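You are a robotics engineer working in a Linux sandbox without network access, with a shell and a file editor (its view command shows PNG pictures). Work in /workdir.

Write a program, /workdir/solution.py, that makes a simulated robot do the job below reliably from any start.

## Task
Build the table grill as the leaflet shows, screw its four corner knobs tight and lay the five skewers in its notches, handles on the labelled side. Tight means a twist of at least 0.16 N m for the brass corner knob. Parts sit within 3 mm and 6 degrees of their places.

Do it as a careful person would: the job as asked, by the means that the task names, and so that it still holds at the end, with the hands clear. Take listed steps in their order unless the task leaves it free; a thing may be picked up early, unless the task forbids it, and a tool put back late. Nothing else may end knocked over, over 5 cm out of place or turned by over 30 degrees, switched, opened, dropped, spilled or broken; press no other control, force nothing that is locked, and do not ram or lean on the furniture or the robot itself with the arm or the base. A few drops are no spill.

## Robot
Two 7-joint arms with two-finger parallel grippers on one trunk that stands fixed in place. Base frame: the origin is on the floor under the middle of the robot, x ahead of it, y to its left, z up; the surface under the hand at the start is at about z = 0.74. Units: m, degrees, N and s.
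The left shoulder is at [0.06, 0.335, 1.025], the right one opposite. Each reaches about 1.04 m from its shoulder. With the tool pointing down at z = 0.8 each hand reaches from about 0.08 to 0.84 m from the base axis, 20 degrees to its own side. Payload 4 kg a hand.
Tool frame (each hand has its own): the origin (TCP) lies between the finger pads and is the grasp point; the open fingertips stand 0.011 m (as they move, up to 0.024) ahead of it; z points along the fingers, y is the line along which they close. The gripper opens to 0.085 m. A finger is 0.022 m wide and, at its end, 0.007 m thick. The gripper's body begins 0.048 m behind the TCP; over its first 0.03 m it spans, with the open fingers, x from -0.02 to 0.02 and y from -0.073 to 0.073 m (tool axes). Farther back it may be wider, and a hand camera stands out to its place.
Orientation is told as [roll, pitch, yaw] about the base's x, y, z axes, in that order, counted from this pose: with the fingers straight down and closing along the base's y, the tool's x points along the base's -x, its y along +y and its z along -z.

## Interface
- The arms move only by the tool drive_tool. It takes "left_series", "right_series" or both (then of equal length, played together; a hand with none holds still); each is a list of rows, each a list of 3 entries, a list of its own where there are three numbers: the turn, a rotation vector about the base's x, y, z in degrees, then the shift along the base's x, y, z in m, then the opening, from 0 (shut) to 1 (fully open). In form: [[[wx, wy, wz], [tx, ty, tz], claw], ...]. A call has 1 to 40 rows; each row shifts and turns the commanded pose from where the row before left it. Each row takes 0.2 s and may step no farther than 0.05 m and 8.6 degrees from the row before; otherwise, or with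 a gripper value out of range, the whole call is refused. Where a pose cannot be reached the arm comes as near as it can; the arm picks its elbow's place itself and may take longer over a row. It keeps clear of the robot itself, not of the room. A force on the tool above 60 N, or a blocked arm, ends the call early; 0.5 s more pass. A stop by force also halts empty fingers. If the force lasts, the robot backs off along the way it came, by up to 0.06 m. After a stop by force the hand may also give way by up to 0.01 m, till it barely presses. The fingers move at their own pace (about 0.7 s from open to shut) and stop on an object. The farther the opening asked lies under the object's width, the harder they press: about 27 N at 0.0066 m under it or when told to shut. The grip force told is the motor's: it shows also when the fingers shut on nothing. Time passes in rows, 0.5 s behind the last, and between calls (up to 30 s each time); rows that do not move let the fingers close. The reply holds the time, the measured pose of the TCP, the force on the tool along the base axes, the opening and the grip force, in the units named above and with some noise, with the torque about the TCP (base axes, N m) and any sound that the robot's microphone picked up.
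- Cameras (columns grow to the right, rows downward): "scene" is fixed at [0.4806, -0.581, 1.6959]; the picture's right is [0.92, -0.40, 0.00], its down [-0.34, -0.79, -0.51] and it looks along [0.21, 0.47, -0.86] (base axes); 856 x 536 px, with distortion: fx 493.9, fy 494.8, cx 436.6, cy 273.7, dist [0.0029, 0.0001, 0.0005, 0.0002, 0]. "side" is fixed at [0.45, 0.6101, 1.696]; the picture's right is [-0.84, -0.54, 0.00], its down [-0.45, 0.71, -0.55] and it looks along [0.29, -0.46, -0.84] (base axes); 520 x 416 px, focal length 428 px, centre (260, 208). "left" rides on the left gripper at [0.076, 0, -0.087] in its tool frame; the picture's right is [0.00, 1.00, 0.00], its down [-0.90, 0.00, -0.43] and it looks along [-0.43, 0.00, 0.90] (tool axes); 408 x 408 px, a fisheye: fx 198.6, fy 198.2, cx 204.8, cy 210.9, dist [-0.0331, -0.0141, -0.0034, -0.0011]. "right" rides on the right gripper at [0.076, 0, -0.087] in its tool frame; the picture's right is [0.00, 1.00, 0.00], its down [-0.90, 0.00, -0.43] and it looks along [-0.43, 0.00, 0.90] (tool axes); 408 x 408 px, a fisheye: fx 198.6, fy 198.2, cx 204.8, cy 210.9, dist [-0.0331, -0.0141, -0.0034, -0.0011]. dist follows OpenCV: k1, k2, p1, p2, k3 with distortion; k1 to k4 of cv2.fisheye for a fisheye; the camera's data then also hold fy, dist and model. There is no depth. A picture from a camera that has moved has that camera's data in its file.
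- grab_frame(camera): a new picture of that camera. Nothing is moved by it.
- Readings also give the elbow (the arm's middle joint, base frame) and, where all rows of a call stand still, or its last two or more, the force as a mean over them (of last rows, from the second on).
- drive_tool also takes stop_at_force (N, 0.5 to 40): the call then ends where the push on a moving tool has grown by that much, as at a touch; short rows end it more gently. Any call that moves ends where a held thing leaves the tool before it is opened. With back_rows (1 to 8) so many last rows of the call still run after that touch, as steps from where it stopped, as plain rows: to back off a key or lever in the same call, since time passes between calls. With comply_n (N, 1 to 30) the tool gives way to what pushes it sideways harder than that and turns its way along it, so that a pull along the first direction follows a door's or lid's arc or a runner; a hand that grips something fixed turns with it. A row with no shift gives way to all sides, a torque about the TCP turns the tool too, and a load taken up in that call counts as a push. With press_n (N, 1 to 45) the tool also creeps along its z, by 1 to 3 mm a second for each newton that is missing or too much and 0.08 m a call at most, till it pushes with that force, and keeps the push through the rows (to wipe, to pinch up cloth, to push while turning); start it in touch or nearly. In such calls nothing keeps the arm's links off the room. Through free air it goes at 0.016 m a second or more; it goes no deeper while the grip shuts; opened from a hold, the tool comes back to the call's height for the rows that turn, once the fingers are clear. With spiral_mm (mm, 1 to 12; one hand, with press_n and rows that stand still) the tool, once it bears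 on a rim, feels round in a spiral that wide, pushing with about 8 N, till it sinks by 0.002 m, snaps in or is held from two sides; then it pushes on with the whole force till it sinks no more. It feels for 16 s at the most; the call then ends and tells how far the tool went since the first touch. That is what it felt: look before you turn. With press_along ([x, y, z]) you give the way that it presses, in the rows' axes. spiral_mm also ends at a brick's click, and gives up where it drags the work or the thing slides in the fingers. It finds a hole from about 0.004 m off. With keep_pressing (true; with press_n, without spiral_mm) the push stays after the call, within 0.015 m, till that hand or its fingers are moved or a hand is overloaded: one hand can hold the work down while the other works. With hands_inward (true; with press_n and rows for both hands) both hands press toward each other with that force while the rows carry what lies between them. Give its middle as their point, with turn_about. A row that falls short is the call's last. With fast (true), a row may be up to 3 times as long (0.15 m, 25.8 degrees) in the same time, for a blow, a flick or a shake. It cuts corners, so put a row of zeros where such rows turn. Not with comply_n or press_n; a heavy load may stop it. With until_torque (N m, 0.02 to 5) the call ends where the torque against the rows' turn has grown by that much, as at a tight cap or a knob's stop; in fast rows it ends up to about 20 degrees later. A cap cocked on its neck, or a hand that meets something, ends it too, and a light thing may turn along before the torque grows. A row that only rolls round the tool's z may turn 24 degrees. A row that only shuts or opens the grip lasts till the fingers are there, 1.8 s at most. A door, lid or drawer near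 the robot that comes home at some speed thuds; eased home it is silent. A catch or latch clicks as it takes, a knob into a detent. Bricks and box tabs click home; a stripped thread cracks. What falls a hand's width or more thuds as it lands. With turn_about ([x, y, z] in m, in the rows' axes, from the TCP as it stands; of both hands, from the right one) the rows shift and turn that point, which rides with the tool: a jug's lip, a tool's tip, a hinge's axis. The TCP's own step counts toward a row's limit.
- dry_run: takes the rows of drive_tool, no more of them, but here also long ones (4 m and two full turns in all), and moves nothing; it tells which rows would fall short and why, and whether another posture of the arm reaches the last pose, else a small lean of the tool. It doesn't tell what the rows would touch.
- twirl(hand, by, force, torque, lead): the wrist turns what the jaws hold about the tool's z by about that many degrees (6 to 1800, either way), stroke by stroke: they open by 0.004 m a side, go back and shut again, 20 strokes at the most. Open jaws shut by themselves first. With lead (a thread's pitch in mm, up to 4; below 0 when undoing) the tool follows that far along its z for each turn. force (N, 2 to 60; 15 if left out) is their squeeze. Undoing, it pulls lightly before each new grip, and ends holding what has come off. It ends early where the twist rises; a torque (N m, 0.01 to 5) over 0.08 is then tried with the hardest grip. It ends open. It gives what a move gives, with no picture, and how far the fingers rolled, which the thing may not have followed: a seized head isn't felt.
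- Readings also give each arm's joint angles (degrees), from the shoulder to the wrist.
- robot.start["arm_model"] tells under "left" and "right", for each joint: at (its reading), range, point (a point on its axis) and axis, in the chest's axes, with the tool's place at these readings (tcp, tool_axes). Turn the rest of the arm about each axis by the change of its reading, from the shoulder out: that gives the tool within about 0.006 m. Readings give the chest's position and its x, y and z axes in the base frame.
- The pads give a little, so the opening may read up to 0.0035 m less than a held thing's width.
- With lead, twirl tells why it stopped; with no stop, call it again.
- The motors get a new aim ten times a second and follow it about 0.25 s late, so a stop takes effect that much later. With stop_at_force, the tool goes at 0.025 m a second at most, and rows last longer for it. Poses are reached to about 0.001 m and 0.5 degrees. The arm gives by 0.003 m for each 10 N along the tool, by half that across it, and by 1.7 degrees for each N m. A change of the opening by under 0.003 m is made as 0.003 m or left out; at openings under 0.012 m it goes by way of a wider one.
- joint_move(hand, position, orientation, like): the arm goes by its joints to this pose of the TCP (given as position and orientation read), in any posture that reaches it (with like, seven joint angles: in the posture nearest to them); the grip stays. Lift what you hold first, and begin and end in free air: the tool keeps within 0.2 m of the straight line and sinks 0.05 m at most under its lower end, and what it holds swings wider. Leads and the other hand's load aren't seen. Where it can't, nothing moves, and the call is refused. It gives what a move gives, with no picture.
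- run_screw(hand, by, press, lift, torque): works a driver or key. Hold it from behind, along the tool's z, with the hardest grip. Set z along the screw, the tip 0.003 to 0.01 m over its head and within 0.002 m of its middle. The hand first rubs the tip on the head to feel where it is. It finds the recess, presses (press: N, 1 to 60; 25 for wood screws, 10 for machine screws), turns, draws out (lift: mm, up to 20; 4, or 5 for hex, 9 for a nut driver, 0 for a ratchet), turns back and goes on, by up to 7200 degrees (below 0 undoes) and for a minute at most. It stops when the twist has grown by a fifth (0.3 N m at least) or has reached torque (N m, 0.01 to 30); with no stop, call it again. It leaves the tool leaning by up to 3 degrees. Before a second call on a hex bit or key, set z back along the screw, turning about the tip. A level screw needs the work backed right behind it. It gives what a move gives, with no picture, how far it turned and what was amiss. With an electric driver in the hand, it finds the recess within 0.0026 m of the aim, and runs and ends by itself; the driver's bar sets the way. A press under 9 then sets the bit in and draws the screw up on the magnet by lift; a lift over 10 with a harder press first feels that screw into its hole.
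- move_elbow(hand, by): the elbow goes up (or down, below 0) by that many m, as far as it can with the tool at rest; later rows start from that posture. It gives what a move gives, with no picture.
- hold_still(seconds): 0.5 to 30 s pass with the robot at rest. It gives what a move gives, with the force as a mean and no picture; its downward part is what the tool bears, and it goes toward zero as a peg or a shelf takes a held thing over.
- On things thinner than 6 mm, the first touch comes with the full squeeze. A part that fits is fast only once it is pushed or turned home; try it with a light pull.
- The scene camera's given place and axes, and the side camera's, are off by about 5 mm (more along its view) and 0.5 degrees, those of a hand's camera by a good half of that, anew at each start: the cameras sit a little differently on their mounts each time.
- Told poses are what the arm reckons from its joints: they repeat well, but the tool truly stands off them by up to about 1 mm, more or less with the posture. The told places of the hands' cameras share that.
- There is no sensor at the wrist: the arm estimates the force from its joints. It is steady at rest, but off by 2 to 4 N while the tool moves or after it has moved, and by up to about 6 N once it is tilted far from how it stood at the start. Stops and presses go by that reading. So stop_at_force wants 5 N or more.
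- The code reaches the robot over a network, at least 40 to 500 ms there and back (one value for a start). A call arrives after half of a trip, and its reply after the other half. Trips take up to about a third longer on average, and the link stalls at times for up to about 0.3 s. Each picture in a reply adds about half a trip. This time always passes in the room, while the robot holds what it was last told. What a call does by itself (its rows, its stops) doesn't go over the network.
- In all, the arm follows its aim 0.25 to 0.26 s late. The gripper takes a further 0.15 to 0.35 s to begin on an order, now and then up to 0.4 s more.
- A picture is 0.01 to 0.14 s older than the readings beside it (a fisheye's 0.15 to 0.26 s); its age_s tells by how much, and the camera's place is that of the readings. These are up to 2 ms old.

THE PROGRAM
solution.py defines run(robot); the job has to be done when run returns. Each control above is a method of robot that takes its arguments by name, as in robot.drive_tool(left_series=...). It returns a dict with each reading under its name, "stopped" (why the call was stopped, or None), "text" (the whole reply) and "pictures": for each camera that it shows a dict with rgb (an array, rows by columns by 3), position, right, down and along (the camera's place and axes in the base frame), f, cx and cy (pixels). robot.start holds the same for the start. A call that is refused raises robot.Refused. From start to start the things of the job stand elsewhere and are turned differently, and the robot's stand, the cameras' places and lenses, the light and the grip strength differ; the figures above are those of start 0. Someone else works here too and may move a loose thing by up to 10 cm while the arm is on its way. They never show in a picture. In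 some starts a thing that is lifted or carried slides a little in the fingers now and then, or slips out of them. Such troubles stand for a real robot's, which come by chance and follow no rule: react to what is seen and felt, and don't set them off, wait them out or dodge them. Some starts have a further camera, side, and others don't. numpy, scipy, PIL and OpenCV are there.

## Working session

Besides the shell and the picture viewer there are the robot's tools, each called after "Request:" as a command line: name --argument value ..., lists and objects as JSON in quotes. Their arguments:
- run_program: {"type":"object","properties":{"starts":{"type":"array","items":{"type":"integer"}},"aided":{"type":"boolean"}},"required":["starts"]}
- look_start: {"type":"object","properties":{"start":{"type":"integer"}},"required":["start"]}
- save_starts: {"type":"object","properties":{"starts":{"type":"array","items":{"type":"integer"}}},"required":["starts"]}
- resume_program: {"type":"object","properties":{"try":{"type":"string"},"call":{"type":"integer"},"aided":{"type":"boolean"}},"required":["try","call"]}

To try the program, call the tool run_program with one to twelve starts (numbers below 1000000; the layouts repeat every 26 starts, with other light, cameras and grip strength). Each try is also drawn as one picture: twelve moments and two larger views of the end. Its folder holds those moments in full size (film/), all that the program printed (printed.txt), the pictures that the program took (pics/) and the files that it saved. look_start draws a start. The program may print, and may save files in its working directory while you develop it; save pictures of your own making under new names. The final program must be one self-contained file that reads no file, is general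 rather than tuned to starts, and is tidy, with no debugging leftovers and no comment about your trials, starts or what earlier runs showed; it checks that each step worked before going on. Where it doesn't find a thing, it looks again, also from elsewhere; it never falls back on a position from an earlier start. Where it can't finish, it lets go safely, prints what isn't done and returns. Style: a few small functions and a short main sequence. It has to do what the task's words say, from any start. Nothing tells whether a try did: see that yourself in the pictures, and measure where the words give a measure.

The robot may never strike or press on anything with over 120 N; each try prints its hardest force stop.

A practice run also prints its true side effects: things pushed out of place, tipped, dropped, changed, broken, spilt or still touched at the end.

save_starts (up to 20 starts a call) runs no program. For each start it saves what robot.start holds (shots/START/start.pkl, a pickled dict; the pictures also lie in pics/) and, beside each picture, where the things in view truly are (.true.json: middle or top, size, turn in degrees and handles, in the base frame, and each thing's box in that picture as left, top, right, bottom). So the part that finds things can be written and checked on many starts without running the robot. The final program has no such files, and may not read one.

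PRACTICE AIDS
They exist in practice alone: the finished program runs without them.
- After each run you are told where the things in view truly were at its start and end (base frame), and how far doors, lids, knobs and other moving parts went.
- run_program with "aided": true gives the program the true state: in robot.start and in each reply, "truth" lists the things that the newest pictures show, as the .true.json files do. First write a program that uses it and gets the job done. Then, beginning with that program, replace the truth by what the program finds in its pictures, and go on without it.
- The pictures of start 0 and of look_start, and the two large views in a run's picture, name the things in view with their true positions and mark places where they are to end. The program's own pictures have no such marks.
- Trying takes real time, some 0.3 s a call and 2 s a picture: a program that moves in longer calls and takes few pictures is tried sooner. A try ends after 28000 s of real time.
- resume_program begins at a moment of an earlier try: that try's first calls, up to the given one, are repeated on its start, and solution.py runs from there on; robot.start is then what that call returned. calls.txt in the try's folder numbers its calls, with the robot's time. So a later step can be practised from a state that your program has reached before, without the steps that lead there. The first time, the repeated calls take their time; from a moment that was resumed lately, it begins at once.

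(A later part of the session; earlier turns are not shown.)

Request:
run_program --starts '[7]' --aided true

```text
start 7: the program ran to its end; ended at 88 s after 53 calls; force stops 0; side effects: none; picture: runs/008_start7/film.png
truly, at the start (base frame, m): notched grill wall middle [0.72, 0.195, 0.778], turned 0.0 degrees; grill end wall middle [0.61, 0.108, 0.761], turned 82.0 degrees; cast charcoal grate middle [0.607, 0.421, 0.754], turned -153.0 degrees; notched grill wall middle [0.72, 0.247, 0.778], turned 0.0 degrees; grill end wall middle [0.61, -0.134, 0.751], turned 88.0 degrees; cast charcoal grate middle [0.83, 0.354, 0.754], turned 45.0 degrees; dark-handled skewer middle [0.75, -0.227, 0.76], turned -90.0 degrees; dark-handled skewer middle [0.75, -0.271, 0.76], turned -90.0 degrees; dark-handled skewer middle [0.75, -0.315, 0.76], turned -90.0 degrees; dark-handled skewer middle [0.75, -0.359, 0.76], turned -90.0 degrees; dark-handled skewer middle [0.75, -0.403, 0.76], turned -90.0 degrees; brass corner knob middle [0.836, -0.538, 0.752], turned -64.0 degrees; brass corner knob middle [0.605, -0.459, 0.752], turned -110.0 degrees; brass corner knob middle [0.679, -0.459, 0.752], turned -40.0 degrees; brass corner knob middle [0.581, -0.289, 0.752], turned -123.0 degrees; table grill pan middle [0.755, -0.015, 0.801], turned -90.0 degrees
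truly, at the end (base frame, m): notched grill wall middle [0.72, 0.195, 0.778], turned 0.0 degrees; grill end wall middle [0.61, 0.108, 0.761], turned 82.0 degrees; cast charcoal grate middle [0.607, 0.421, 0.754], turned -153.0 degrees; notched grill wall middle [0.72, 0.247, 0.778], turned 0.0 degrees; grill end wall middle [0.61, -0.134, 0.751], turned 88.0 degrees; cast charcoal grate middle [0.83, 0.354, 0.754], turned 45.0 degrees; dark-handled skewer middle [0.75, -0.227, 0.76], turned -90.0 degrees; dark-handled skewer middle [0.75, -0.271, 0.76], turned -90.0 degrees; dark-handled skewer middle [0.75, -0.315, 0.76], turned -90.0 degrees; dark-handled skewer middle [0.75, -0.359, 0.76], turned -90.0 degrees; dark-handled skewer middle [0.75, -0.403, 0.76], turned -90.0 degrees; brass corner knob middle [0.836, -0.538, 0.752], turned -64.0 degrees; brass corner knob middle [0.605, -0.459, 0.752], turned -110.0 degrees; brass corner knob middle [0.679, -0.459, 0.752], turned -40.0 degrees; brass corner knob middle [0.581, -0.289, 0.752], turned -123.0 degrees; table grill pan middle [0.755, -0.015, 0.801], turned -90.0 degrees
 0.3] [ 0.   0.  -0.1] [13.5, 33.5, -11.8, 85.7, 7.4, 61.5, 63.0] [0.2858, 0.2821, 1.3759] [0.2, 1.0, 1.2]
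down left [-0.5  1.  -0.6] [ 0.   0.  -0.1] [13.6, 33.7, -11.8, 85.6, 7.5, 61.4, 62.8] [0.287, 0.281, 1.3759] [0.1, 1.5, 1.2]
down left [ 0.5 -0.4  0.2] [ 0.   0.  -0.1] [13.5, 33.7, -11.8, 86.2, 7.5, 60.8, 62.9] [0.287, 0.281, 1.3759] [-0.2, 1.5, 1.3]
down left [ 0.2 -0.3  0.7] [ 0.   0.  -0.1] [13.5, 33.9, -11.8, 86.3, 7.6, 60.6, 62.8] [0.289, 0.2809, 1.3751] [0.2, 1.7, 1.2]
a left [0.1 0.  1. ] [-0.3  0.1 -0. ] [18.4, 41.7, 10.2, 69.1, -6.9, 69.7, -8.3] [0.3278, 0.247, 1.338] [0.0, 0.7, 0.6]
fix left [-0.3 -0.2 -0.8] [ 0.2 -0.  -0. ] [17.9, 41.7, 10.0, 68.8, -7.2, 70.0, -7.9] [0.3292, 0.2491, 1.3381] [-0.5, 0.5, -0.2]
fix left [-0.3 -0.4  0.3] [ 0.1 -0.1 -0. ] [17.9, 41.8, 10.0, 68.8, -7.2, 70.0, -7.9] [0.3292, 0.2491, 1.3381] [-0.6, 0.5, -0.2]
fix left [0.5 0.6 0. ] [-0.3  0.1 -0. ] [18.4, 41.6, 10.2, 69.1, -6.8, 69.8, -8.3] [0.3279, 0.2469, 1.3379] [-0.6, 0.7, -0.9]
fix left [-0.2 -0.6 -0.7] [ 0.2 -0.  -0. ] [17.9, 41.7, 10.0, 68.8, -7.2, 70.1, -7.9] [0.3289, 0.2492, 1.3381] [0.0, 0.3, -0.8]
fix left [0.5 0.5 0.4] [ 0.1 -0.1 -0. ] [18.0, 41.7, 10.0, 69.0, -7.2, 69.9, -8.0] [0.3291, 0.2481, 1.338] [0.2, 0.9, -0.7]
hop left [-0.5 -0.2  0.3] [-0.3  0.2 -0. ] [18.3, 41.7, 10.2, 68.9, -6.8, 69.8, -8.3] [0.3292, 0.2469, 1.3379] [0.7, 1.0, 1.1]
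hop left [ 0.   0.3 -0.3] [ 0.1 -0.1 -0. ] [17.9, 41.8, 9.9, 68.7, -7.2, 70.2, -8.0] [0.3289, 0.249, 1.3379] [0.4, 1.3, 0.3]
hop left [-0.5 -0.6  0.8] [ 0.1 -0.1 -0. ] [17.8, 41.9, 9.9, 68.7, -7.1, 70.1, -8.0] [0.33, 0.2489, 1.3369] [0.1, 1.2, 1.4]
hop left [ 0.6  0.1 -1. ] [ 0.1 -0.1 -0. ] [17.9, 41.7, 9.8, 68.9, -7.1, 70.1, -8.1] [0.329, 0.2491, 1.338] [0.8, 0.5, 1.1]
down left [ 0.7 -0.2  0.3] [-0.3  0.1 -0. ] [18.3, 41.8, 10.0, 69.3, -6.8, 69.5, -8.4] [0.329, 0.2473, 1.338] [0.1, 0.8, 1.1]
down left [ 0.   0.3 -0.2] [ 0.1 -0.1 -0. ] [17.9, 42.0, 9.8, 69.2, -7.1, 69.5, -8.1] [0.3301, 0.249, 1.3372] [0.4, 0.8, 0.9]
down left [-0.2  0.5  0.2] [ 0.1 -0.1 -0. ] [17.9, 42.1, 9.7, 69.3, -7.1, 69.2, -8.0] [0.3311, 0.2479, 1.336] [0.7, 0.9, 0.8]
down left [-0.8 -0.8  0. ] [ 0.1  0.  -0. ] [18.9, 42.3, 12.0, 69.6, -8.7, 68.9, -6.9] [0.3299, 0.2432, 1.335] [0.6, -0.1, -0.1]
 left [  0.6   0.3 -49.9] [ 0.1  0.1 -0. ] [16.6, 58.2, -7.9, 38.3, 6.7, 83.7, 68.5] [0.4041, 0.2329, 1.248] [-0.1, 0.1, 0.7]
 right [  0.3  -0.3 -49.3] [0.  0.2 0.1] [7.1, 59.0, -31.5, 41.9, 26.9, 83.7, 62.3] [0.4171, -0.292, 1.244] [2.0, 0.0, 0.4]
```

```bash
cd /workdir; cat runs/008*/printed.txt
```

```text
 left [ 0.4 -1.1 -0.2] [ 0.07 -0.27 -0.  ] [4.1, 26.9, 1.5, 79.8, -0.8, 73.5, 27.5] [0.2498, 0.3219, 1.3998] [-0.5, -1.1, 0.6]
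 right [-0.8 -0.6 -0.4] [-0.02 -0.36  0.1 ] [-10.3, 29.1, -22.4, 78.7, 11.0, 74.6, 17.4] [0.2579, -0.372, 1.3941] [-0.6, 1.1, -0.8]
a left [ 0.  -0.9  0. ] [ 0.1  -0.19 -0.25] [5.5, 41.5, -18.8, 71.9, -2.1, 63.3, 71.4] [0.3361, 0.309, 1.341] [1.0, 1.1, 0.4]
fix left [ 0.   1.4 -0.6] [-0.4   0.1   0.27] [6.0, 41.5, -18.7, 71.5, -1.7, 63.5, 71.4] [0.3359, 0.307, 1.3409] [0.9, 1.5, -0.2]
fix left [-0.1 -1.1  0.1] [ 0.3  -0.19 -0.45] [5.3, 41.5, -18.9, 71.9, -2.3, 63.2, 71.4] [0.3369, 0.31, 1.3408] [1.3, 0.8, -0.3]
fix left [0.4 0.2 0. ] [-0.2  0.   0.1] [5.7, 41.5, -18.7, 71.8, -1.9, 63.3, 71.4] [0.336, 0.3082, 1.3408] [1.1, 0.9, -0.3]
fix left [-0.3  0.8  0.2] [-0.2  0.   0.1] [5.8, 41.6, -18.7, 71.6, -1.8, 63.4, 71.4] [0.3368, 0.3081, 1.341] [0.8, 0.9, -0.3]
fix left [-0.1 -1.   0. ] [0.5  0.19 0.15] [5.0, 41.3, -19.2, 72.4, -2.3, 62.6, 72.1] [0.336, 0.3119, 1.342] [1.3, 0.7, -0.7]
hop left [ 0.2  0.4 -0.2] [-0.2  -0.1   0.13] [6.6, 41.3, -17.1, 71.7, -3.1, 63.5, 72.3] [0.335, 0.304, 1.3421] [0.7, 0.5, 0.9]
hop left [-0.6 -0.7  0.7] [-0.2  0.   0.1] [6.4, 41.4, -17.2, 71.7, -3.1, 63.4, 72.4] [0.3358, 0.305, 1.3419] [1.0, 1.6, 1.1]
hop left [-0.3  0.4 -0.4] [ 0.3   0.1  -0.23] [6.2, 41.1, -17.4, 72.1, -3.4, 63.0, 72.3] [0.3339, 0.306, 1.343] [0.2, 1.8, 0.2]
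hop left [ 0.8  0.1 -0.1] [ 0.3   0.1  -0.23] [6.1, 41.0, -17.4, 72.4, -3.4, 62.8, 72.3] [0.3339, 0.306, 1.343] [0.6, 1.2, -0.2]
down left [-0.3 -0.2  0. ] [-0.2  0.   0.2] [6.4, 41.5, -17.3, 71.9, -3.0, 63.2, 72.4] [0.3361, 0.3051, 1.341] [0.0, 0.6, -0.1]
down left [-0.6 -0.1  0. ] [-0.2  0.   0.2] [6.4, 41.6, -17.3, 72.0, -3.0, 62.9, 72.5] [0.3369, 0.3053, 1.341] [0.0, 1.1, 0.1]
down left [0.1 0.8 0. ] [-0.2 -0.  -0.3] [6.5, 41.6, -17.2, 72.4, -3.0, 62.4, 72.0] [0.337, 0.3041, 1.341] [0.4, 1.6, 0.4]
down left [ 0.5 -0.3  0.9] [ 0.3  -0.29  0.28] [5.9, 41.9, -17.6, 72.6, -3.3, 62.2, 72.9] [0.338, 0.3068, 1.339] [0.8, 1.2, 1.2]
a left [0.1 0.  0.1] [-0.1 -0.  -0.1] [13.6, 33.4, -11.7, 85.4, 7.3, 61.9, 63.0] [0.285, 0.281, 1.3769] [0.8, 1.3, 2.0]
fix left [0.1 0.  0.1] [ 0.   0.  -0.1] [13.6, 33.4, -11.7, 85.5, 7.3, 61.9, 63.0] [0.285, 0.281, 1.3769] [0.9, 1.2, 1.9]
fix left [0.1 0.  0.1] [ 0.   0.  -0.1] [13.6, 33.4, -11.7, 85.5, 7.3, 61.9, 63.0] [0.285, 0.281, 1.3769] [0.9, 1.3, 1.9]
fix left [0.1 0.  0. ] [0.  0.  0.4] [13.5, 33.4, -11.8, 85.5, 7.4, 61.9, 63.5] [0.285, 0.281, 1.3769] [0.9, 1.3, 1.7]
fix left [0.1 0.1 0.1] [ 0.   0.  -0.1] [13.6, 33.4, -11.7, 85.5, 7.3, 61.9, 63.0] [0.285, 0.281, 1.3769] [0.8, 1.3, 1.6]
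fix left [0.1 0.1 0.1] [ 0.   0.  -0.1] [13.6, 33.4, -11.7, 85.5, 7.3, 61.9, 63.0] [0.285, 0.281, 1.3769] [0.9, 1.4, 1.5]
hop left [-0.4 -0.7 -0.1] [ 0.   0.  -0.1] [13.5, 33.4, -11.7, 85.4, 7.3, 62.0, 63.1] [0.2861, 0.2819, 1.377] [0.1, 0.5, 0.9]
hop left [-0.1  0.4  0.3] [ 0.   0.  -0.1] [13.6, 33.5, -11.8, 85.4, 7.4, 62.0, 62.9] [0.2859, 0.2808, 1.3772] [-0.3, 0.6, 0.6]
hop left [-0.2  0.7 -0.5] [ 0.   0.  -0.1] [13.6, 33.4, -11.8, 85.3, 7.4, 62.1, 62.9] [0.2859, 0.2808, 1.3772] [-0.3, 0.1, 1.5]
hop left [ 0.3 -0.6 -0.1] [-0.  -0.1  0.4] [13.4, 33.4, -12.0, 85.5, 7.5, 62.0, 63.4] [0.2849, 0.2818, 1.3769] [0.3, 0.9, 1.3]
down left [ 0.1 -0.5  0.3] [ 0.   0.  -0.1] [13.5, 33.5, -11.8, 85.7, 7.4, 61.5, 63.0] [0.2858, 0.2821, 1.3759] [0.2, 1.0, 1.2]
down left [-0.5  1.  -0.6] [ 0.   0.  -0.1] [13.6, 33.7, -11.8, 85.6, 7.5, 61.4, 62.8] [0.287, 0.281, 1.3759] [0.1, 1.5, 1.2]
down left [ 0.5 -0.4  0.2] [ 0.   0.  -0.1] [13.5, 33.7, -11.8, 86.2, 7.5, 60.8, 62.9] [0.287, 0.281, 1.3759] [-0.2, 1.5, 1.3]
down left [ 0.2 -0.3  0.7] [ 0.   0.  -0.1] [13.5, 33.9, -11.8, 86.3, 7.6, 60.6, 62.8] [0.289, 0.2809, 1.3751] [0.2, 1.7, 1.2]
a left [0.1 0.  1. ] [-0.3  0.1 -0. ] [18.4, 41.7, 10.2, 69.1, -6.9, 69.7, -8.3] [0.3278, 0.247, 1.338] [0.0, 0.7, 0.6]
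fix left [-0.3 -0.2 -0.8] [ 0.2 -0.  -0. ] [17.9, 41.7, 10.0, 68.8, -7.2, 70.0, -7.9] [0.3292, 0.2491, 1.3381] [-0.5, 0.5, -0.2]
fix left [-0.3 -0.4  0.3] [ 0.1 -0.1 -0. ] [17.9, 41.8, 10.0, 68.8, -7.2, 70.0, -7.9] [0.3292, 0.2491, 1.3381] [-0.6, 0.5, -0.2]
fix left [0.5 0.6 0. ] [-0.3  0.1 -0. ] [18.4, 41.6, 10.2, 69.1, -6.8, 69.8, -8.3] [0.3279, 0.2469, 1.3379] [-0.6, 0.7, -0.9]
fix left [-0.2 -0.6 -0.7] [ 0.2 -0.  -0. ] [17.9, 41.7, 10.0, 68.8, -7.2, 70.1, -7.9] [0.3289, 0.2492, 1.3381] [0.0, 0.3, -0.8]
fix left [0.5 0.5 0.4] [ 0.1 -0.1 -0. ] [18.0, 41.7, 10.0, 69.0, -7.2, 69.9, -8.0] [0.3291, 0.2481, 1.338] [0.2, 0.9, -0.7]
hop left [-0.5 -0.2  0.3] [-0.3  0.2 -0. ] [18.3, 41.7, 10.2, 68.9, -6.8, 69.8, -8.3] [0.3292, 0.2469, 1.3379] [0.7, 1.0, 1.1]
hop left [ 0.   0.3 -0.3] [ 0.1 -0.1 -0. ] [17.9, 41.8, 9.9, 68.7, -7.2, 70.2, -8.0] [0.3289, 0.249, 1.3379] [0.4, 1.3, 0.3]
hop left [-0.5 -0.6  0.8] [ 0.1 -0.1 -0. ] [17.8, 41.9, 9.9, 68.7, -7.1, 70.1, -8.0] [0.33, 0.2489, 1.3369] [0.1, 1.2, 1.4]
hop left [ 0.6  0.1 -1. ] [ 0.1 -0.1 -0. ] [17.9, 41.7, 9.8, 68.9, -7.1, 70.1, -8.1] [0.329, 0.2491, 1.338] [0.8, 0.5, 1.1]
down left [ 0.7 -0.2  0.3] [-0.3  0.1 -0. ] [18.3, 41.8, 10.0, 69.3, -6.8, 69.5, -8.4] [0.329, 0.2473, 1.338] [0.1, 0.8, 1.1]
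down left [ 0.   0.3 -0.2] [ 0.1 -0.1 -0. ] [17.9, 42.0, 9.8, 69.2, -7.1, 69.5, -8.1] [0.3301, 0.249, 1.3372] [0.4, 0.8, 0.9]
down left [-0.2  0.5  0.2] [ 0.1 -0.1 -0. ] [17.9, 42.1, 9.7, 69.3, -7.1, 69.2, -8.0] [0.3311, 0.2479, 1.336] [0.7, 0.9, 0.8]
down left [-0.8 -0.8  0. ] [ 0.1  0.  -0. ] [18.9, 42.3, 12.0, 69.6, -8.7, 68.9, -6.9] [0.3299, 0.2432, 1.335] [0.6, -0.1, -0.1]
 left [  0.6   0.3 -49.9] [ 0.1  0.1 -0. ] [16.6, 58.2, -7.9, 38.3, 6.7, 83.7, 68.5] [0.4041, 0.2329, 1.248] [-0.1, 0.1, 0.7]
 right [  0.3  -0.3 -49.3] [0.  0.2 0.1] [7.1, 59.0, -31.5, 41.9, 26.9, 83.7, 62.3] [0.4171, -0.292, 1.244] [2.0, 0.0, 0.4]
```

```bash
cd /workdir && ls && cat dev/motion.py && cat dev/e5.py && cat dev/vw.py && ls runs
```

```text
dev
pics
runs
shots
solution.py
start0
tmp
import numpy as np
import cv2
from scipy.spatial.transform import Rotation

X, Y, Z = np.eye(3)
TOOL_DOWN = np.diag([-1.0, 1.0, -1.0])
OPEN = 0.085


def vec(*values):
    return np.array(values, float)


def unit(v):
    return v / np.linalg.norm(v, axis=-1, keepdims=True)


def turn(axis, degrees):
    return Rotation.from_rotvec(np.asarray(axis, float) * np.radians(degrees)).as_matrix()


def rotvec(R):
    return Rotation.from_matrix(R).as_rotvec(degrees=True)


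class Pose:
    """A rigid frame: rotation R and origin p."""

    def __init__(self, p=(0, 0, 0), R=np.eye(3)):
        self.p, self.R = np.array(p, float), np.array(R, float)

    def __matmul__(self, other):
        if isinstance(other, Pose):
            return Pose(self.p + self.R @ other.p, self.R @ other.R)
        return np.asarray(other, float) @ self.R.T + self.p

    def __add__(self, shift):
        return Pose(self.p + shift, self.R)

    def inv(self):
        return Pose(-self.R.T @ self.p, self.R.T)

    def turned(self, axis, degrees, about=None):
        about = self.p if about is None else about
        Q = turn(axis, degrees)
        return Pose(about + Q @ (self.p - about), Q @ self.R)

    def at_height(self, z):
        return Pose((self.p[0], self.p[1], z), self.R)


def tool(p, yaw=0.0, lean=0.0, toward=0.0):
    """Tool pose with the fingers leaning by `lean` degrees to the compass direction `toward`."""
    return Pose(p, turn(turn(Z, toward) @ -Y, lean) @ turn(Z, yaw) @ TOOL_DOWN)


def swing_twist(R):
    """Split a tool rotation into a lean from straight down (rotation vector) and a yaw."""
    axis = np.cross(-Z, R[:, 2])
    lean = np.degrees(np.arctan2(np.linalg.norm(axis), -R[2, 2]))
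    swing = axis / (np.linalg.norm(axis) + 1e-12) * lean
    flat = turn(-swing, 1) @ R @ TOOL_DOWN
    return swing, np.degrees(np.arctan2(flat[1, 0], flat[0, 0]))


class Arm:
    def __init__(self, rig, name):
        self.rig, self.name = rig, name
        self.side = 1 if name == "left" else -1
        self.shoulder = vec(0.06, 0.335 * self.side, 1.025)
        self.claw = 1.0

    def read(self, key):
        return self.rig.state[f"{self.name}_{key}"]

    @property
    def pose(self):
        R = Rotation.from_euler("xyz", self.read("orientation"), degrees=True).as_matrix()
        return Pose(self.read("position"), R @ TOOL_DOWN)

    @property
    def gap(self):
        return self.read("finger_gap")

    def roll_of(self, pose):
        """The yaw of a pose, unwrapped so that it does not cross the wrist's end stop."""
        yaw = swing_twist(pose.R)[1]
        wrist = pose.p - 0.3094 * pose.R[:, 2] - self.shoulder
        seam = np.degrees(np.arctan2(wrist[1], wrist[0])) - 0 * self.side
        return seam + self.side * ((self.side * (yaw - seam)) % 360)

    def path(self, start, end, step, spin, first_yaw=None):
        (s0, y0), (s1, y1) = swing_twist(start.R), swing_twist(end.R)
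        if np.linalg.norm(rotvec(end.R @ start.R.T)) < 45:
            y1 = y0 + (y1 - y0 + 180) % 360 - 180
        else:
            y0 = self.side * (180 - self.read("joint angles")[6]) + (y0 - self.side * (180 - self.read("joint angles")[6]) + 180) % 360 - 180
            y1 = self.roll_of(end)
        angle = np.linalg.norm(s1 - s0) + abs(y1 - y0)
        n = int(max(1, np.ceil(np.linalg.norm(end.p - start.p) / step), np.ceil(angle / spin)))
        return [Pose(start.p + t * (end.p - start.p), turn(s0 + t * (s1 - s0), 1) @ turn(Z, y0 + t * (y1 - y0)) @ TOOL_DOWN)
                for t in np.arange(1, n + 1) / n]

    def rows(self, poses):
        chain = [self.pose] + list(poses)
        return [[rotvec(b.R @ a.R.T).tolist(), (b.p - a.p).tolist(), self.claw] for a, b in zip(chain, chain[1:])]

    def follow(self, poses, **options):
        return self.rig.drive({self: self.rows(poses)}, **options)

    def move(self, *targets, step=0.045, spin=8.0, **options):
        poses = [self.pose]
        for target in targets:
            poses += self.path(poses[-1], target, step, spin)
        return self.follow(poses[1:], **options)

    def grip(self, width):
        self.claw = float(np.clip(width / OPEN, 0, 1))
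        return self.rig.drive({self: [[[0, 0, 0], [0, 0, 0], self.claw]]})

    def error(self, target):
        return (target.p - self.pose.p) * 1000, rotvec(target.R @ self.pose.R.T)


class Rig:
    def __init__(self, robot):
        self.robot, self.state = robot, dict(robot.start)
        self.left, self.right = Arm(self, "left"), Arm(self, "right")
        self.count = 0

    def call(self, name, **arguments):
        reply = getattr(self.robot, name)(**arguments)
        self.state.update(reply)
        return reply

    def drive(self, rows, **options):
        for i in range(0, max(map(len, rows.values())), 40):
            reply = self.call("drive_tool", **{f"{arm.name}_series": r[i:i + 40] for arm, r in rows.items()}, **options)
            if reply["stopped"] or "out of reach" in reply["text"]:
                print("STOP", reply["stopped"], [l for l in reply["text"].split("\n") if "reach" in l])
                return False
        return True

    def shot(self, camera, tag=""):
        import pickle
        pic = self.call("grab_frame", camera=camera)["pictures"][camera]
        self.count += 1
        pickle.dump((tag, camera, pic, {k: v for k, v in self.state.items() if k not in ("pictures", "arm_model")}), open("shot_%03d_%s.pkl" % (self.count, tag), "wb"))
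        return pic

    def truth(self, name):
        return [(t["centre"], t["yaw"], t["tilt"]) for t in self.state.get("truth", []) if name in t["name"]]

np.set_printoptions(precision=4, suppress=True, linewidth=200)
def run(robot):
    g=Rig(robot); L,R=g.left,g.right
    def rep(a,t,tag=''):
        e=a.error(t); print(tag,a.name,e[0].round(1),e[1].round(2),a.read('joint angles'),a.read('elbow'),a.read('force'))
    t=tool((0.55,0.3,1.0),150); L.move(t); rep(L,t)
    t=tool((0.55,-0.3,1.0),-150); R.move(t); rep(R,t)
    for k,t in enumerate((tool((0.6,0.1,0.93),90,15,-90),tool((0.53,0.15,0.92),90),tool((0.62,0.2,0.92),180))):
        L.move(t+0.03*Z); L.move(t,step=0.01); rep(L,t,'a')
        for i in range(5):
            L.move(t); rep(L,t,'fix')
        for i in range(4):
            L.move(t+0.006*Z,t,step=0.003); rep(L,t,'hop')
        for i in range(4):
            t=t+-0.002*Z; L.move(t,step=0.001); rep(L,t,'down')
    px,py=0.755,-0.015
    a=tool((px-0.065+0.003,py+0.127,0.855),90); b=tool((px-0.065+0.003,py-0.127,0.855),-90)
    L.grip(0.04); R.grip(0.04)
    L.move(a+0.05*Z); R.move(b+0.05*Z); rep(L,a); rep(R,b)
    g.shot('left','pre'); g.shot('scene','pre')
import pickle, glob, sys, numpy as np, cv2
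def load(run, n):
    return pickle.load(open(glob.glob(f'/workdir/runs/{run:03d}*/shot_{n:03d}_*.pkl')[0],'rb'))
def project(pic, P):
    P=np.asarray(P,float); M=np.array([pic['right'],pic['down'],pic['along']],float)
    q=(P-pic['position'])@M.T
    r=np.hypot(q[...,0],q[...,1])+1e-12
    d=pic.get('dist',[0,0,0,0,0]); fy=pic.get('fy',pic['f'])
    if pic.get('model')=='fisheye':
        t=np.arctan2(r,q[...,2]); t2=t*t
        s=t*(1+t2*(d[0]+t2*(d[1]+t2*(d[2]+t2*d[3]))))/r
        x,y=q[...,0]*s,q[...,1]*s
    else:
        x,y=q[...,0]/q[...,2],q[...,1]/q[...,2]; r2=x*x+y*y
        k=1+r2*(d[0]+r2*(d[1]+r2*d[4]))
        x,y=x*k+2*d[2]*x*y+d[3]*(r2+2*x*x), y*k+d[2]*(r2+2*y*y)+2*d[3]*x*y
    return np.stack([pic['cx']+pic['f']*x,pic['cy']+fy*y],-1)
def plane(pic, c, u, v, w, h, res, grid=None):
    """resample on plane through c, image right=u, image down=v"""
    a=(np.arange(int(w/res))-(int(w/res)-1)/2)*res; b=(np.arange(int(h/res))-(int(h/res)-1)/2)*res
    P=np.array(c)+a[None,:,None]*np.array(u,float)+b[:,None,None]*np.array(v,float)
    m=project(pic,P).astype(np.float32)
    im=cv2.remap(np.ascontiguousarray(pic['rgb'][:,:,::-1]),m[...,0],m[...,1],cv2.INTER_CUBIC)
    if grid:
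        for k in range(-50,51):
            x=int(round(k*grid/res+(im.shape[1]-1)/2)); y=int(round(k*grid/res+(im.shape[0]-1)/2))
            col=(0,255,0) if k==0 else (255,255,0)
            for l in range(-50,51):
                yy=int(round(l*grid/res+(im.shape[0]-1)/2))
                cv2.circle(im,(x,yy),1,(0,255,0) if (k==0 or l==0) else (255,255,0),-1)
    return im
def top(pic,c,w,h,res,grid=None):
    return plane(pic,c,(0,-1,0),(-1,0,0),w,h,res,grid)
def tile(ims,cols):
    H=max(i.shape[0] for i in ims); W=max(i.shape[1] for i in ims)
    ims=[cv2.copyMakeBorder(i,0,H-i.shape[0],0,W-i.shape[1],0) for i in ims]
    while len(ims)%cols: ims.append(np.zeros((H,W,3),np.uint8))
    return np.vstack([np.hstack(ims[i:i+cols]) for i in range(0,len(ims),cols)])
def raw(run,ns,scale=2,cols=2,out='/workdir/tmp/v.png'):
    ims=[]
    for n in ns:
        tag,cam,pic,st=load(run,n)
        im=cv2.resize(np.ascontiguousarray(pic['rgb'][:,:,::-1]),None,fx=scale,fy=scale,interpolation=cv2.INTER_CUBIC)
        cv2.putText(im,f'{n} {tag}',(5,20),0,0.7,(0,255,255),2); ims.append(im)
    cv2.imwrite(out,tile(ims,cols))
if __name__=='__main__':
    raw(int(sys.argv[1]),[int(a) for a in sys.argv[2].split(',')],float(sys.argv[3]) if len(sys.argv)>3 else 2,int(sys.argv[4]) if len(sys.argv)>4 else 2, sys.argv[5] if len(sys.argv)>5 else '/workdir/tmp/v.png')
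def ray(pic,uv):
    uv=np.asarray(uv,float); M=np.array([pic['right'],pic['down'],pic['along']],float)
    x=(uv[...,0]-pic['cx'])/pic['f']; y=(uv[...,1]-pic['cy'])/pic.get('fy',pic['f'])
    if pic.get('model')=='fisheye':
        d=pic['dist']; r=np.hypot(x,y)+1e-12; t=r.copy()
        for _ in range(12):
            t2=t*t; t=r/(1+t2*(d[0]+t2*(d[1]+t2*(d[2]+t2*d[3]))))
        q=np.stack([x/r*np.sin(t),y/r*np.sin(t),np.cos(t)],-1)
    else:
        q=np.stack([x,y,np.ones_like(x)],-1); q/=np.linalg.norm(q,axis=-1,keepdims=True)
    return q@M
def tri(obs):
    A=np.zeros((3,3)); b=np.zeros(3)
    for pic,uv in obs:
        d=ray(pic,uv); Q=np.eye(3)-np.outer(d,d); A+=Q; b+=Q@pic['position']
    return np.linalg.solve(A,b)
003_start16
004_start9
005_start9
006_start5
007_start9
008_start7
```

```bash
cd /workdir && cat tmp/t.py && python3 tmp/t.py | head -150
```

```text
import json,glob
for s in range(26):
    seen={}
    for c in ('scene','side','left','right'):
        try: d=json.load(open(f'shots/{s}/pics/000_{c}.true.json'))
        except: continue
        for t in d['things']:
            seen[(t['name'],tuple(t['centre']))]=t
    print('---',s, len(seen))
    by={}
    for (n,c),t in sorted(seen.items()):
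        by.setdefault(n,[]).append('(%d %d %d|%d %d)'%(c[0]*1000,c[1]*1000,c[2]*1000,t['yaw'],t['tilt']))
    for n in by: print('  ',n.split()[-2][:4],n.split()[-1],' '.join(by[n]))
--- 0 16
   corn knob (492 -363 752|-129 0) (540 -207 752|-166 0) (542 -335 752|-87 0) (877 -113 752|-56 0)
   char grate (620 429 754|28 0) (928 384 754|109 0)
   dark skewer (656 -418 745|-70 2) (700 -309 760|-90 0) (700 -265 760|-90 0) (700 -221 760|-90 0) (700 -177 760|-90 0)
   end wall (546 -60 761|114 36) (562 93 761|-115 36)
   gril wall (670 245 778|0 0) (670 297 778|0 0)
   gril pan (705 35 801|-90 0)
--- 1 16
   corn knob (515 -343 752|164 0) (565 -490 752|97 0) (581 -166 752|-54 0) (586 -106 752|-139 0)
   char grate (591 380 754|-10 0) (751 370 754|-163 0)
   dark skewer (700 -359 760|-90 0) (700 -315 760|-90 0) (700 -271 760|-90 0) (700 -227 760|-90 0) (763 -480 745|128 2)
   end wall (525 -186 747|86 59) (541 65 778|-90 1)
   gril wall (670 195 778|0 0) (670 247 778|0 0)
   gril pan (705 -15 801|-90 0)
--- 2 16
   corn knob (542 -269 752|176 0) (561 -527 752|-172 0) (597 13 752|146 0) (713 -575 752|-4 0)
   char grate (600 364 754|173 0) (761 347 754|-106 0)
   dark skewer (491 -149 745|6 2) (700 -409 760|-90 0) (700 -365 760|-90 0) (719 -454 760|95 0) (749 -244 745|-6 90)
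   end wall (541 -145 778|-90 1) (541 15 778|-90 1)
   gril wall (670 145 778|0 0) (670 197 778|0 0)
   gril pan (705 -65 801|-90 0)
--- 3 16
   corn knob (515 80 752|131 0) (552 -392 752|104 0) (562 -28 752|58 0) (564 -275 752|-153 0)
   char grate (618 591 754|-160 0) (914 480 754|-8 0)
   dark skewer (700 -209 760|-90 0) (700 -165 760|-90 0) (700 -121 760|-90 0) (724 -331 745|-66 2) (758 -62 758|86 8)
   end wall (535 228 761|109 36) (566 80 761|-100 36)
   gril wall (670 345 778|0 0) (670 397 778|0 0)
   gril pan (705 135 801|-90 0)
--- 4 16
   corn knob (536 -257 752|6 0) (649 -406 752|110 0) (737 -129 752|79 0) (878 -290 752|-9 0)
   char grate (583 407 754|95 0) (921 434 754|-91 0)
   dark skewer (700 -353 760|-90 0) (700 -309 760|-90 0) (700 -265 760|-90 0) (700 -221 760|-90 0) (700 -177 760|-90 0)
   end wall (541 -45 778|-90 1) (552 82 761|142 36)
   gril wall (670 245 778|0 0) (670 297 778|0 0)
   gril pan (705 35 801|-90 0)
--- 5 16
   corn knob (511 -340 752|157 0) (519 -74 752|-13 0) (530 -129 752|53 0) (587 -65 752|-2 0)
   char grate (647 430 754|-66 0) (837 453 754|-1 0)
   dark skewer (647 -426 745|-86 2) (700 -265 760|-90 0) (700 -221 760|-90 0) (700 -177 760|-90 0) (726 -338 760|108 0)
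   end wall (515 269 747|88 59) (544 51 761|77 36)
   gril wall (670 297 778|0 0) (672 245 778|0 0)
   gril pan (705 35 801|-90 0)
--- 6 16
   corn knob (517 -312 752|-109 0) (535 -245 752|51 0) (546 -373 752|139 0) (652 -509 752|-42 0)
   char grate (647 358 754|15 0) (923 339 754|160 0)
   dark skewer (676 -447 745|-91 2) (700 -403 760|-90 0) (700 -359 760|-90 0) (700 -315 760|-90 0) (828 -70 745|174 2)
   end wall (541 65 778|-90 1) (549 -117 751|-89 76)
   gril wall (670 195 778|0 0) (670 247 778|0 0)
   gril pan (705 -15 801|-90 0)
--- 7 16
   corn knob (581 -289 752|-123 0) (605 -459 752|-110 0) (679 -459 752|-40 0) (836 -538 752|-64 0)
   char grate (607 421 754|-153 0) (830 354 754|45 0)
   dark skewer (750 -403 760|-90 0) (750 -359 760|-90 0) (750 -315 760|-90 0) (750 -271 760|-90 0) (750 -227 760|-90 0)
   end wall (610 -134 751|88 75) (610 108 761|82 36)
   gril wall (720 195 778|0 0) (720 247 778|0 0)
   gril pan (755 -15 801|-90 0)
--- 8 15
   corn knob (511 -309 752|21 0) (543 -150 752|-63 0) (547 -394 752|57 0) (685 -421 752|48 0)
   char grate (597 444 754|53 0) (908 381 754|26 0)
   dark skewer (700 -353 760|-90 0) (700 -221 760|-90 0) (700 -177 760|-90 0) (703 -141 745|92 2) (740 -295 760|83 0)
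   end wall (541 115 778|-90 1) (555 -50 761|-94 36)
   gril wall (670 245 778|0 0) (670 297 778|0 0)
--- 9 16
   corn knob (509 -202 752|27 0) (523 -345 752|-53 0) (538 -420 752|-179 0) (601 130 752|168 0)
   char grate (549 471 754|-169 0) (845 469 754|131 0)
   dark skewer (700 -221 760|-90 0) (700 -177 760|-90 0) (705 -433 745|-65 2) (754 -134 745|-90 2) (779 -301 761|-74 10)
   end wall (541 -45 778|-90 1) (541 115 778|-90 1)
   gril wall (670 245 778|0 0) (670 297 778|0 0)
   gril pan (705 35 801|-90 0)
--- 10 16
   corn knob (570 -246 752|-16 0) (587 -498 752|108 0) (588 -311 752|37 0) (787 -229 752|-108 0)
   char grate (659 425 754|69 0) (949 323 754|77 0)
   dark skewer (739 -501 747|69 1) (750 -409 760|-90 0) (750 -365 760|-90 0) (750 -321 760|-90 0) (750 -277 760|-90 0)
   end wall (579 24 761|120 36) (591 -145 778|-90 1)
   gril wall (720 145 778|0 0) (720 197 778|0 0)
   gril pan (755 -65 801|-90 0)
--- 11 16
   corn knob (579 -454 752|129 0) (595 -136 752|-173 0) (718 -514 752|-179 0) (808 -463 752|154 0)
   char grate (608 396 754|178 0) (903 420 754|80 0)
   dark skewer (677 -201 745|92 2) (700 -403 760|-90 0) (700 -359 760|-90 0) (700 -315 760|-90 0) (700 -271 760|-90 0)
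   end wall (541 -95 778|-90 1) (541 65 778|-90 1)
   gril wall (670 195 778|0 0) (670 247 778|0 0)
   gril pan (705 -15 801|-90 0)
--- 12 16
   corn knob (596 58 752|-33 0) (601 -22 752|-137 0) (613 -435 752|-96 0) (695 -425 752|168 0)
   char grate (581 393 754|-173 0) (844 418 754|138 0)
   dark skewer (700 -353 760|-90 0) (700 -309 760|-90 0) (700 -265 760|-90 0) (700 -221 760|-90 0) (700 -177 760|-90 0)
   end wall (505 -91 747|-91 59) (538 141 761|0 36)
   gril wall (670 245 778|0 0) (670 297 778|0 0)
   gril pan (705 35 801|-90 0)
--- 13 16
   corn knob (495 -101 752|-156 0) (506 -428 752|134 0) (542 -263 752|35 0) (554 55 752|31 0)
   char grate (571 443 754|84 0) (878 479 754|86 0)
   dark skewer (700 -353 760|-90 0) (700 -309 760|-90 0) (700 -265 760|-90 0) (748 -435 745|-106 2) (754 -164 759|-105 6)
   end wall (541 -45 778|-90 1) (553 200 747|4 59)
   gril wall (670 245 778|0 0) (670 297 778|0 0)
   gril pan (705 35 801|-90 0)
--- 14 16
   corn knob (516 35 752|0 0) (633 -339 752|-91 0) (643 -41 752|-175 0) (807 -344 752|136 0)
   char grate (674 611 754|-115 0) (925 508 754|98 0)
   dark skewer (700 -253 760|-90 0) (700 -209 760|-90 0) (700 -165 760|-90 0) (700 -121 760|-90 0) (700 -77 760|-90 0)
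   end wall (556 62 761|-86 36) (561 200 761|-81 36)
   gril wall (670 345 778|0 0) (670 397 778|0 0)
   gril pan (705 135 801|-90 0)
--- 15 16
   corn knob (530 -310 752|39 0) (531 -17 752|-170 0) (611 -311 752|114 0) (699 -343 752|148 0)
   char grate (608 607 754|-95 0) (859 561 754|-116 0)
   dark skewer (700 -253 760|-90 0) (700 -209 760|-90 0) (700 -165 760|-90 0) (700 -121 760|-90 0) (821 112 745|-11 2)
   end wall (531 251 761|-16 36) (559 109 751|94 74)
   gril wall (670 345 778|0 0) (670 397 778|0 0)
   gril pan (705 135 801|-90 0)
--- 16 16
   corn knob (521 -226 752|-23 0) (523 -55 752|-87 0) (593 -8 752|162 0) (715 -36 752|-108 0)
   char grate (579 544 754|160 0) (843 540 754|-179 0)
   dark skewer (700 -253 760|-90 0) (700 -121 760|-90 0) (717 -343 745|93 2) (765 -193 760|84 0) (833 112 745|7 2)
   end wall (514 296 747|93 59) (549 91 752|-101 73)
   gril wall (670 397 778|0 0) (672 345 778|0 0)
   gril pan (705 135 801|-90 0)
--- 17 16
   corn knob (514 112 752|46 0) (634 -347 752|-56 0) (706 -27 752|-4 0) (816 77 752|-65 0)
   char grate (590 502 754|45 0) (833 532 754|100 0)
   dark skewer (700 -253 760|-90 0) (700 -209 760|-90 0) (700 -165 760|-90 0) (700 -121 760|-90 0) (700 -77 760|-90 0)
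   end wall (543 234 761|85 36) (555 19 761|-124 36)
   gril wall (670 345 778|0 0) (670 397 778|0 0)
   gril pan (705 135 801|-90 0)
--- 18 16
   corn knob (515 -346 752|-160 0) (545 -261 752|159 0) (578 -21 752|54 0) (596 -136 752|-127 0)
   char grate (617 429 754|48 0) (910 294 754|-38 0)
   dark skewer (633 -468 745|87 2) (700 -403 760|-90 0) (700 -359 760|-90 0) (700 -271 760|-90 0) (826 50 745|-170 2)
   end wall (506 113 747|-91 59) (557 -165 751|83 63)
   gril wall (670 195 778|0 0) (670 247 778|0 0)
   gril pan (705 -15 801|-90 0)
--- 19 16
   corn knob (495 -84 752|18 0) (525 -26 752|-92 0) (606 -470 752|-13 0) (763 -478 752|-113 0)
   char grate (574 471 754|157 0) (868 391 754|-25 0)
   dark skewer (700 -403 760|-90 0) (700 -359 760|-90 0) (700 -315 760|-90 0) (700 -271 760|-90 0) (823 -91 745|11 2)
   end wall (538 99 761|-20 36) (687 -206 759|-2 39)
   gril wall (670 195 778|0 0) (670 247 778|0 0)
   gril pan (705 -15 801|-90 0)
--- 20 16
   corn knob (516 -165 752|125 0) (542 -486 752|-73 0) (598 8 752|24 0) (616 150 752|-174 0)
   char grate (616 380 754|-141 0) (814 398 754|-93 0)
   dark skewer (700 -403 760|-90 0) (700 -359 760|-90 0) (700 -315 760|-90 0) (774 -471 745|75 2) (829 -84 745|-165 2)
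   end wall (498 19 747|-84 59) (571 -169 748|-90 60)
   gril wall (670 195 778|0 0) (670 247 778|0 0)
   gril pan (705 -15 801|-90 0)
--- 21 16
   corn knob (541 -142 752|-61 0) (544 -218 752|-108 0) (558 -442 752|-68 0) (601 -101 752|111 0)
   char grate (574 399 754|-71 0) (740 436 754|-86 0)
   dark skewer (700 -443 745|-55 2) (700 -309 760|-90 0) (700 -265 760|-90 0) (700 -221 760|-90 0) (700 -177 760|-90 0)
```

View /workdir/start0/pics/000_scene.png

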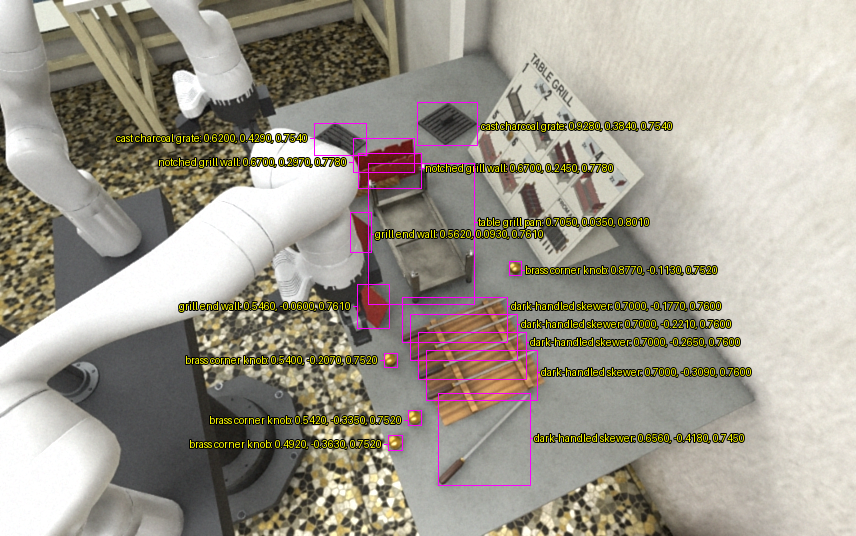

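```bash
cd /workdir && ls runs/005_start9 runs/007_start9 runs/008_start7 && python3 dev/vw.py 5 1,2,3,4,5,6 1.6 3 tmp/v.png
```

```text
runs/005_start9:
calls.txt
film
film.png
pics
printed.txt
shot_001_D100.pkl
shot_002_D92.pkl
shot_003_D90.pkl
shot_004_D90b.pkl
shot_005_D90c.pkl
shot_006_D90d.pkl
shot_007_mid.pkl
shot_008_mid2.pkl
shot_009_end.pkl
shot_010_end2.pkl
shot_011_end3.pkl
shot_012_lowview.pkl
shot_013_knobtop.pkl
shot_014_skewer.pkl
shot_015_kn.pkl
shot_016_kn2.pkl
shot_017_kn3.pkl
shot_018_kn4.pkl
shot_019_gr.pkl
shot_020_gr2.pkl
shot_021_gr3.pkl
shot_022_w1.pkl
shot_023_w2.pkl
shot_024_w3.pkl
shot_025_w4.pkl
solution.py

runs/007_start9:
calls.txt
film
film.png
pics
printed.txt
shot_001_a.pkl
shot_002_b.pkl
shot_003_c.pkl
shot_004_d.pkl
shot_005_e.pkl
shot_006_f.pkl
shot_007_g.pkl
shot_008_h.pkl
shot_009_i.pkl
shot_010_p1.pkl
shot_011_p2.pkl
shot_012_p3.pkl
shot_013_p4.pkl
shot_014_p5.pkl
shot_015_s1.pkl
shot_016_s2.pkl
shot_017_s3.pkl
shot_018_low1.pkl
shot_019_low2.pkl
shot_020_low3.pkl
solution.py

runs/008_start7:
calls.txt
film
film.png
pics
printed.txt
shot_001_pre.pkl
shot_002_pre.pkl
solution.py
```

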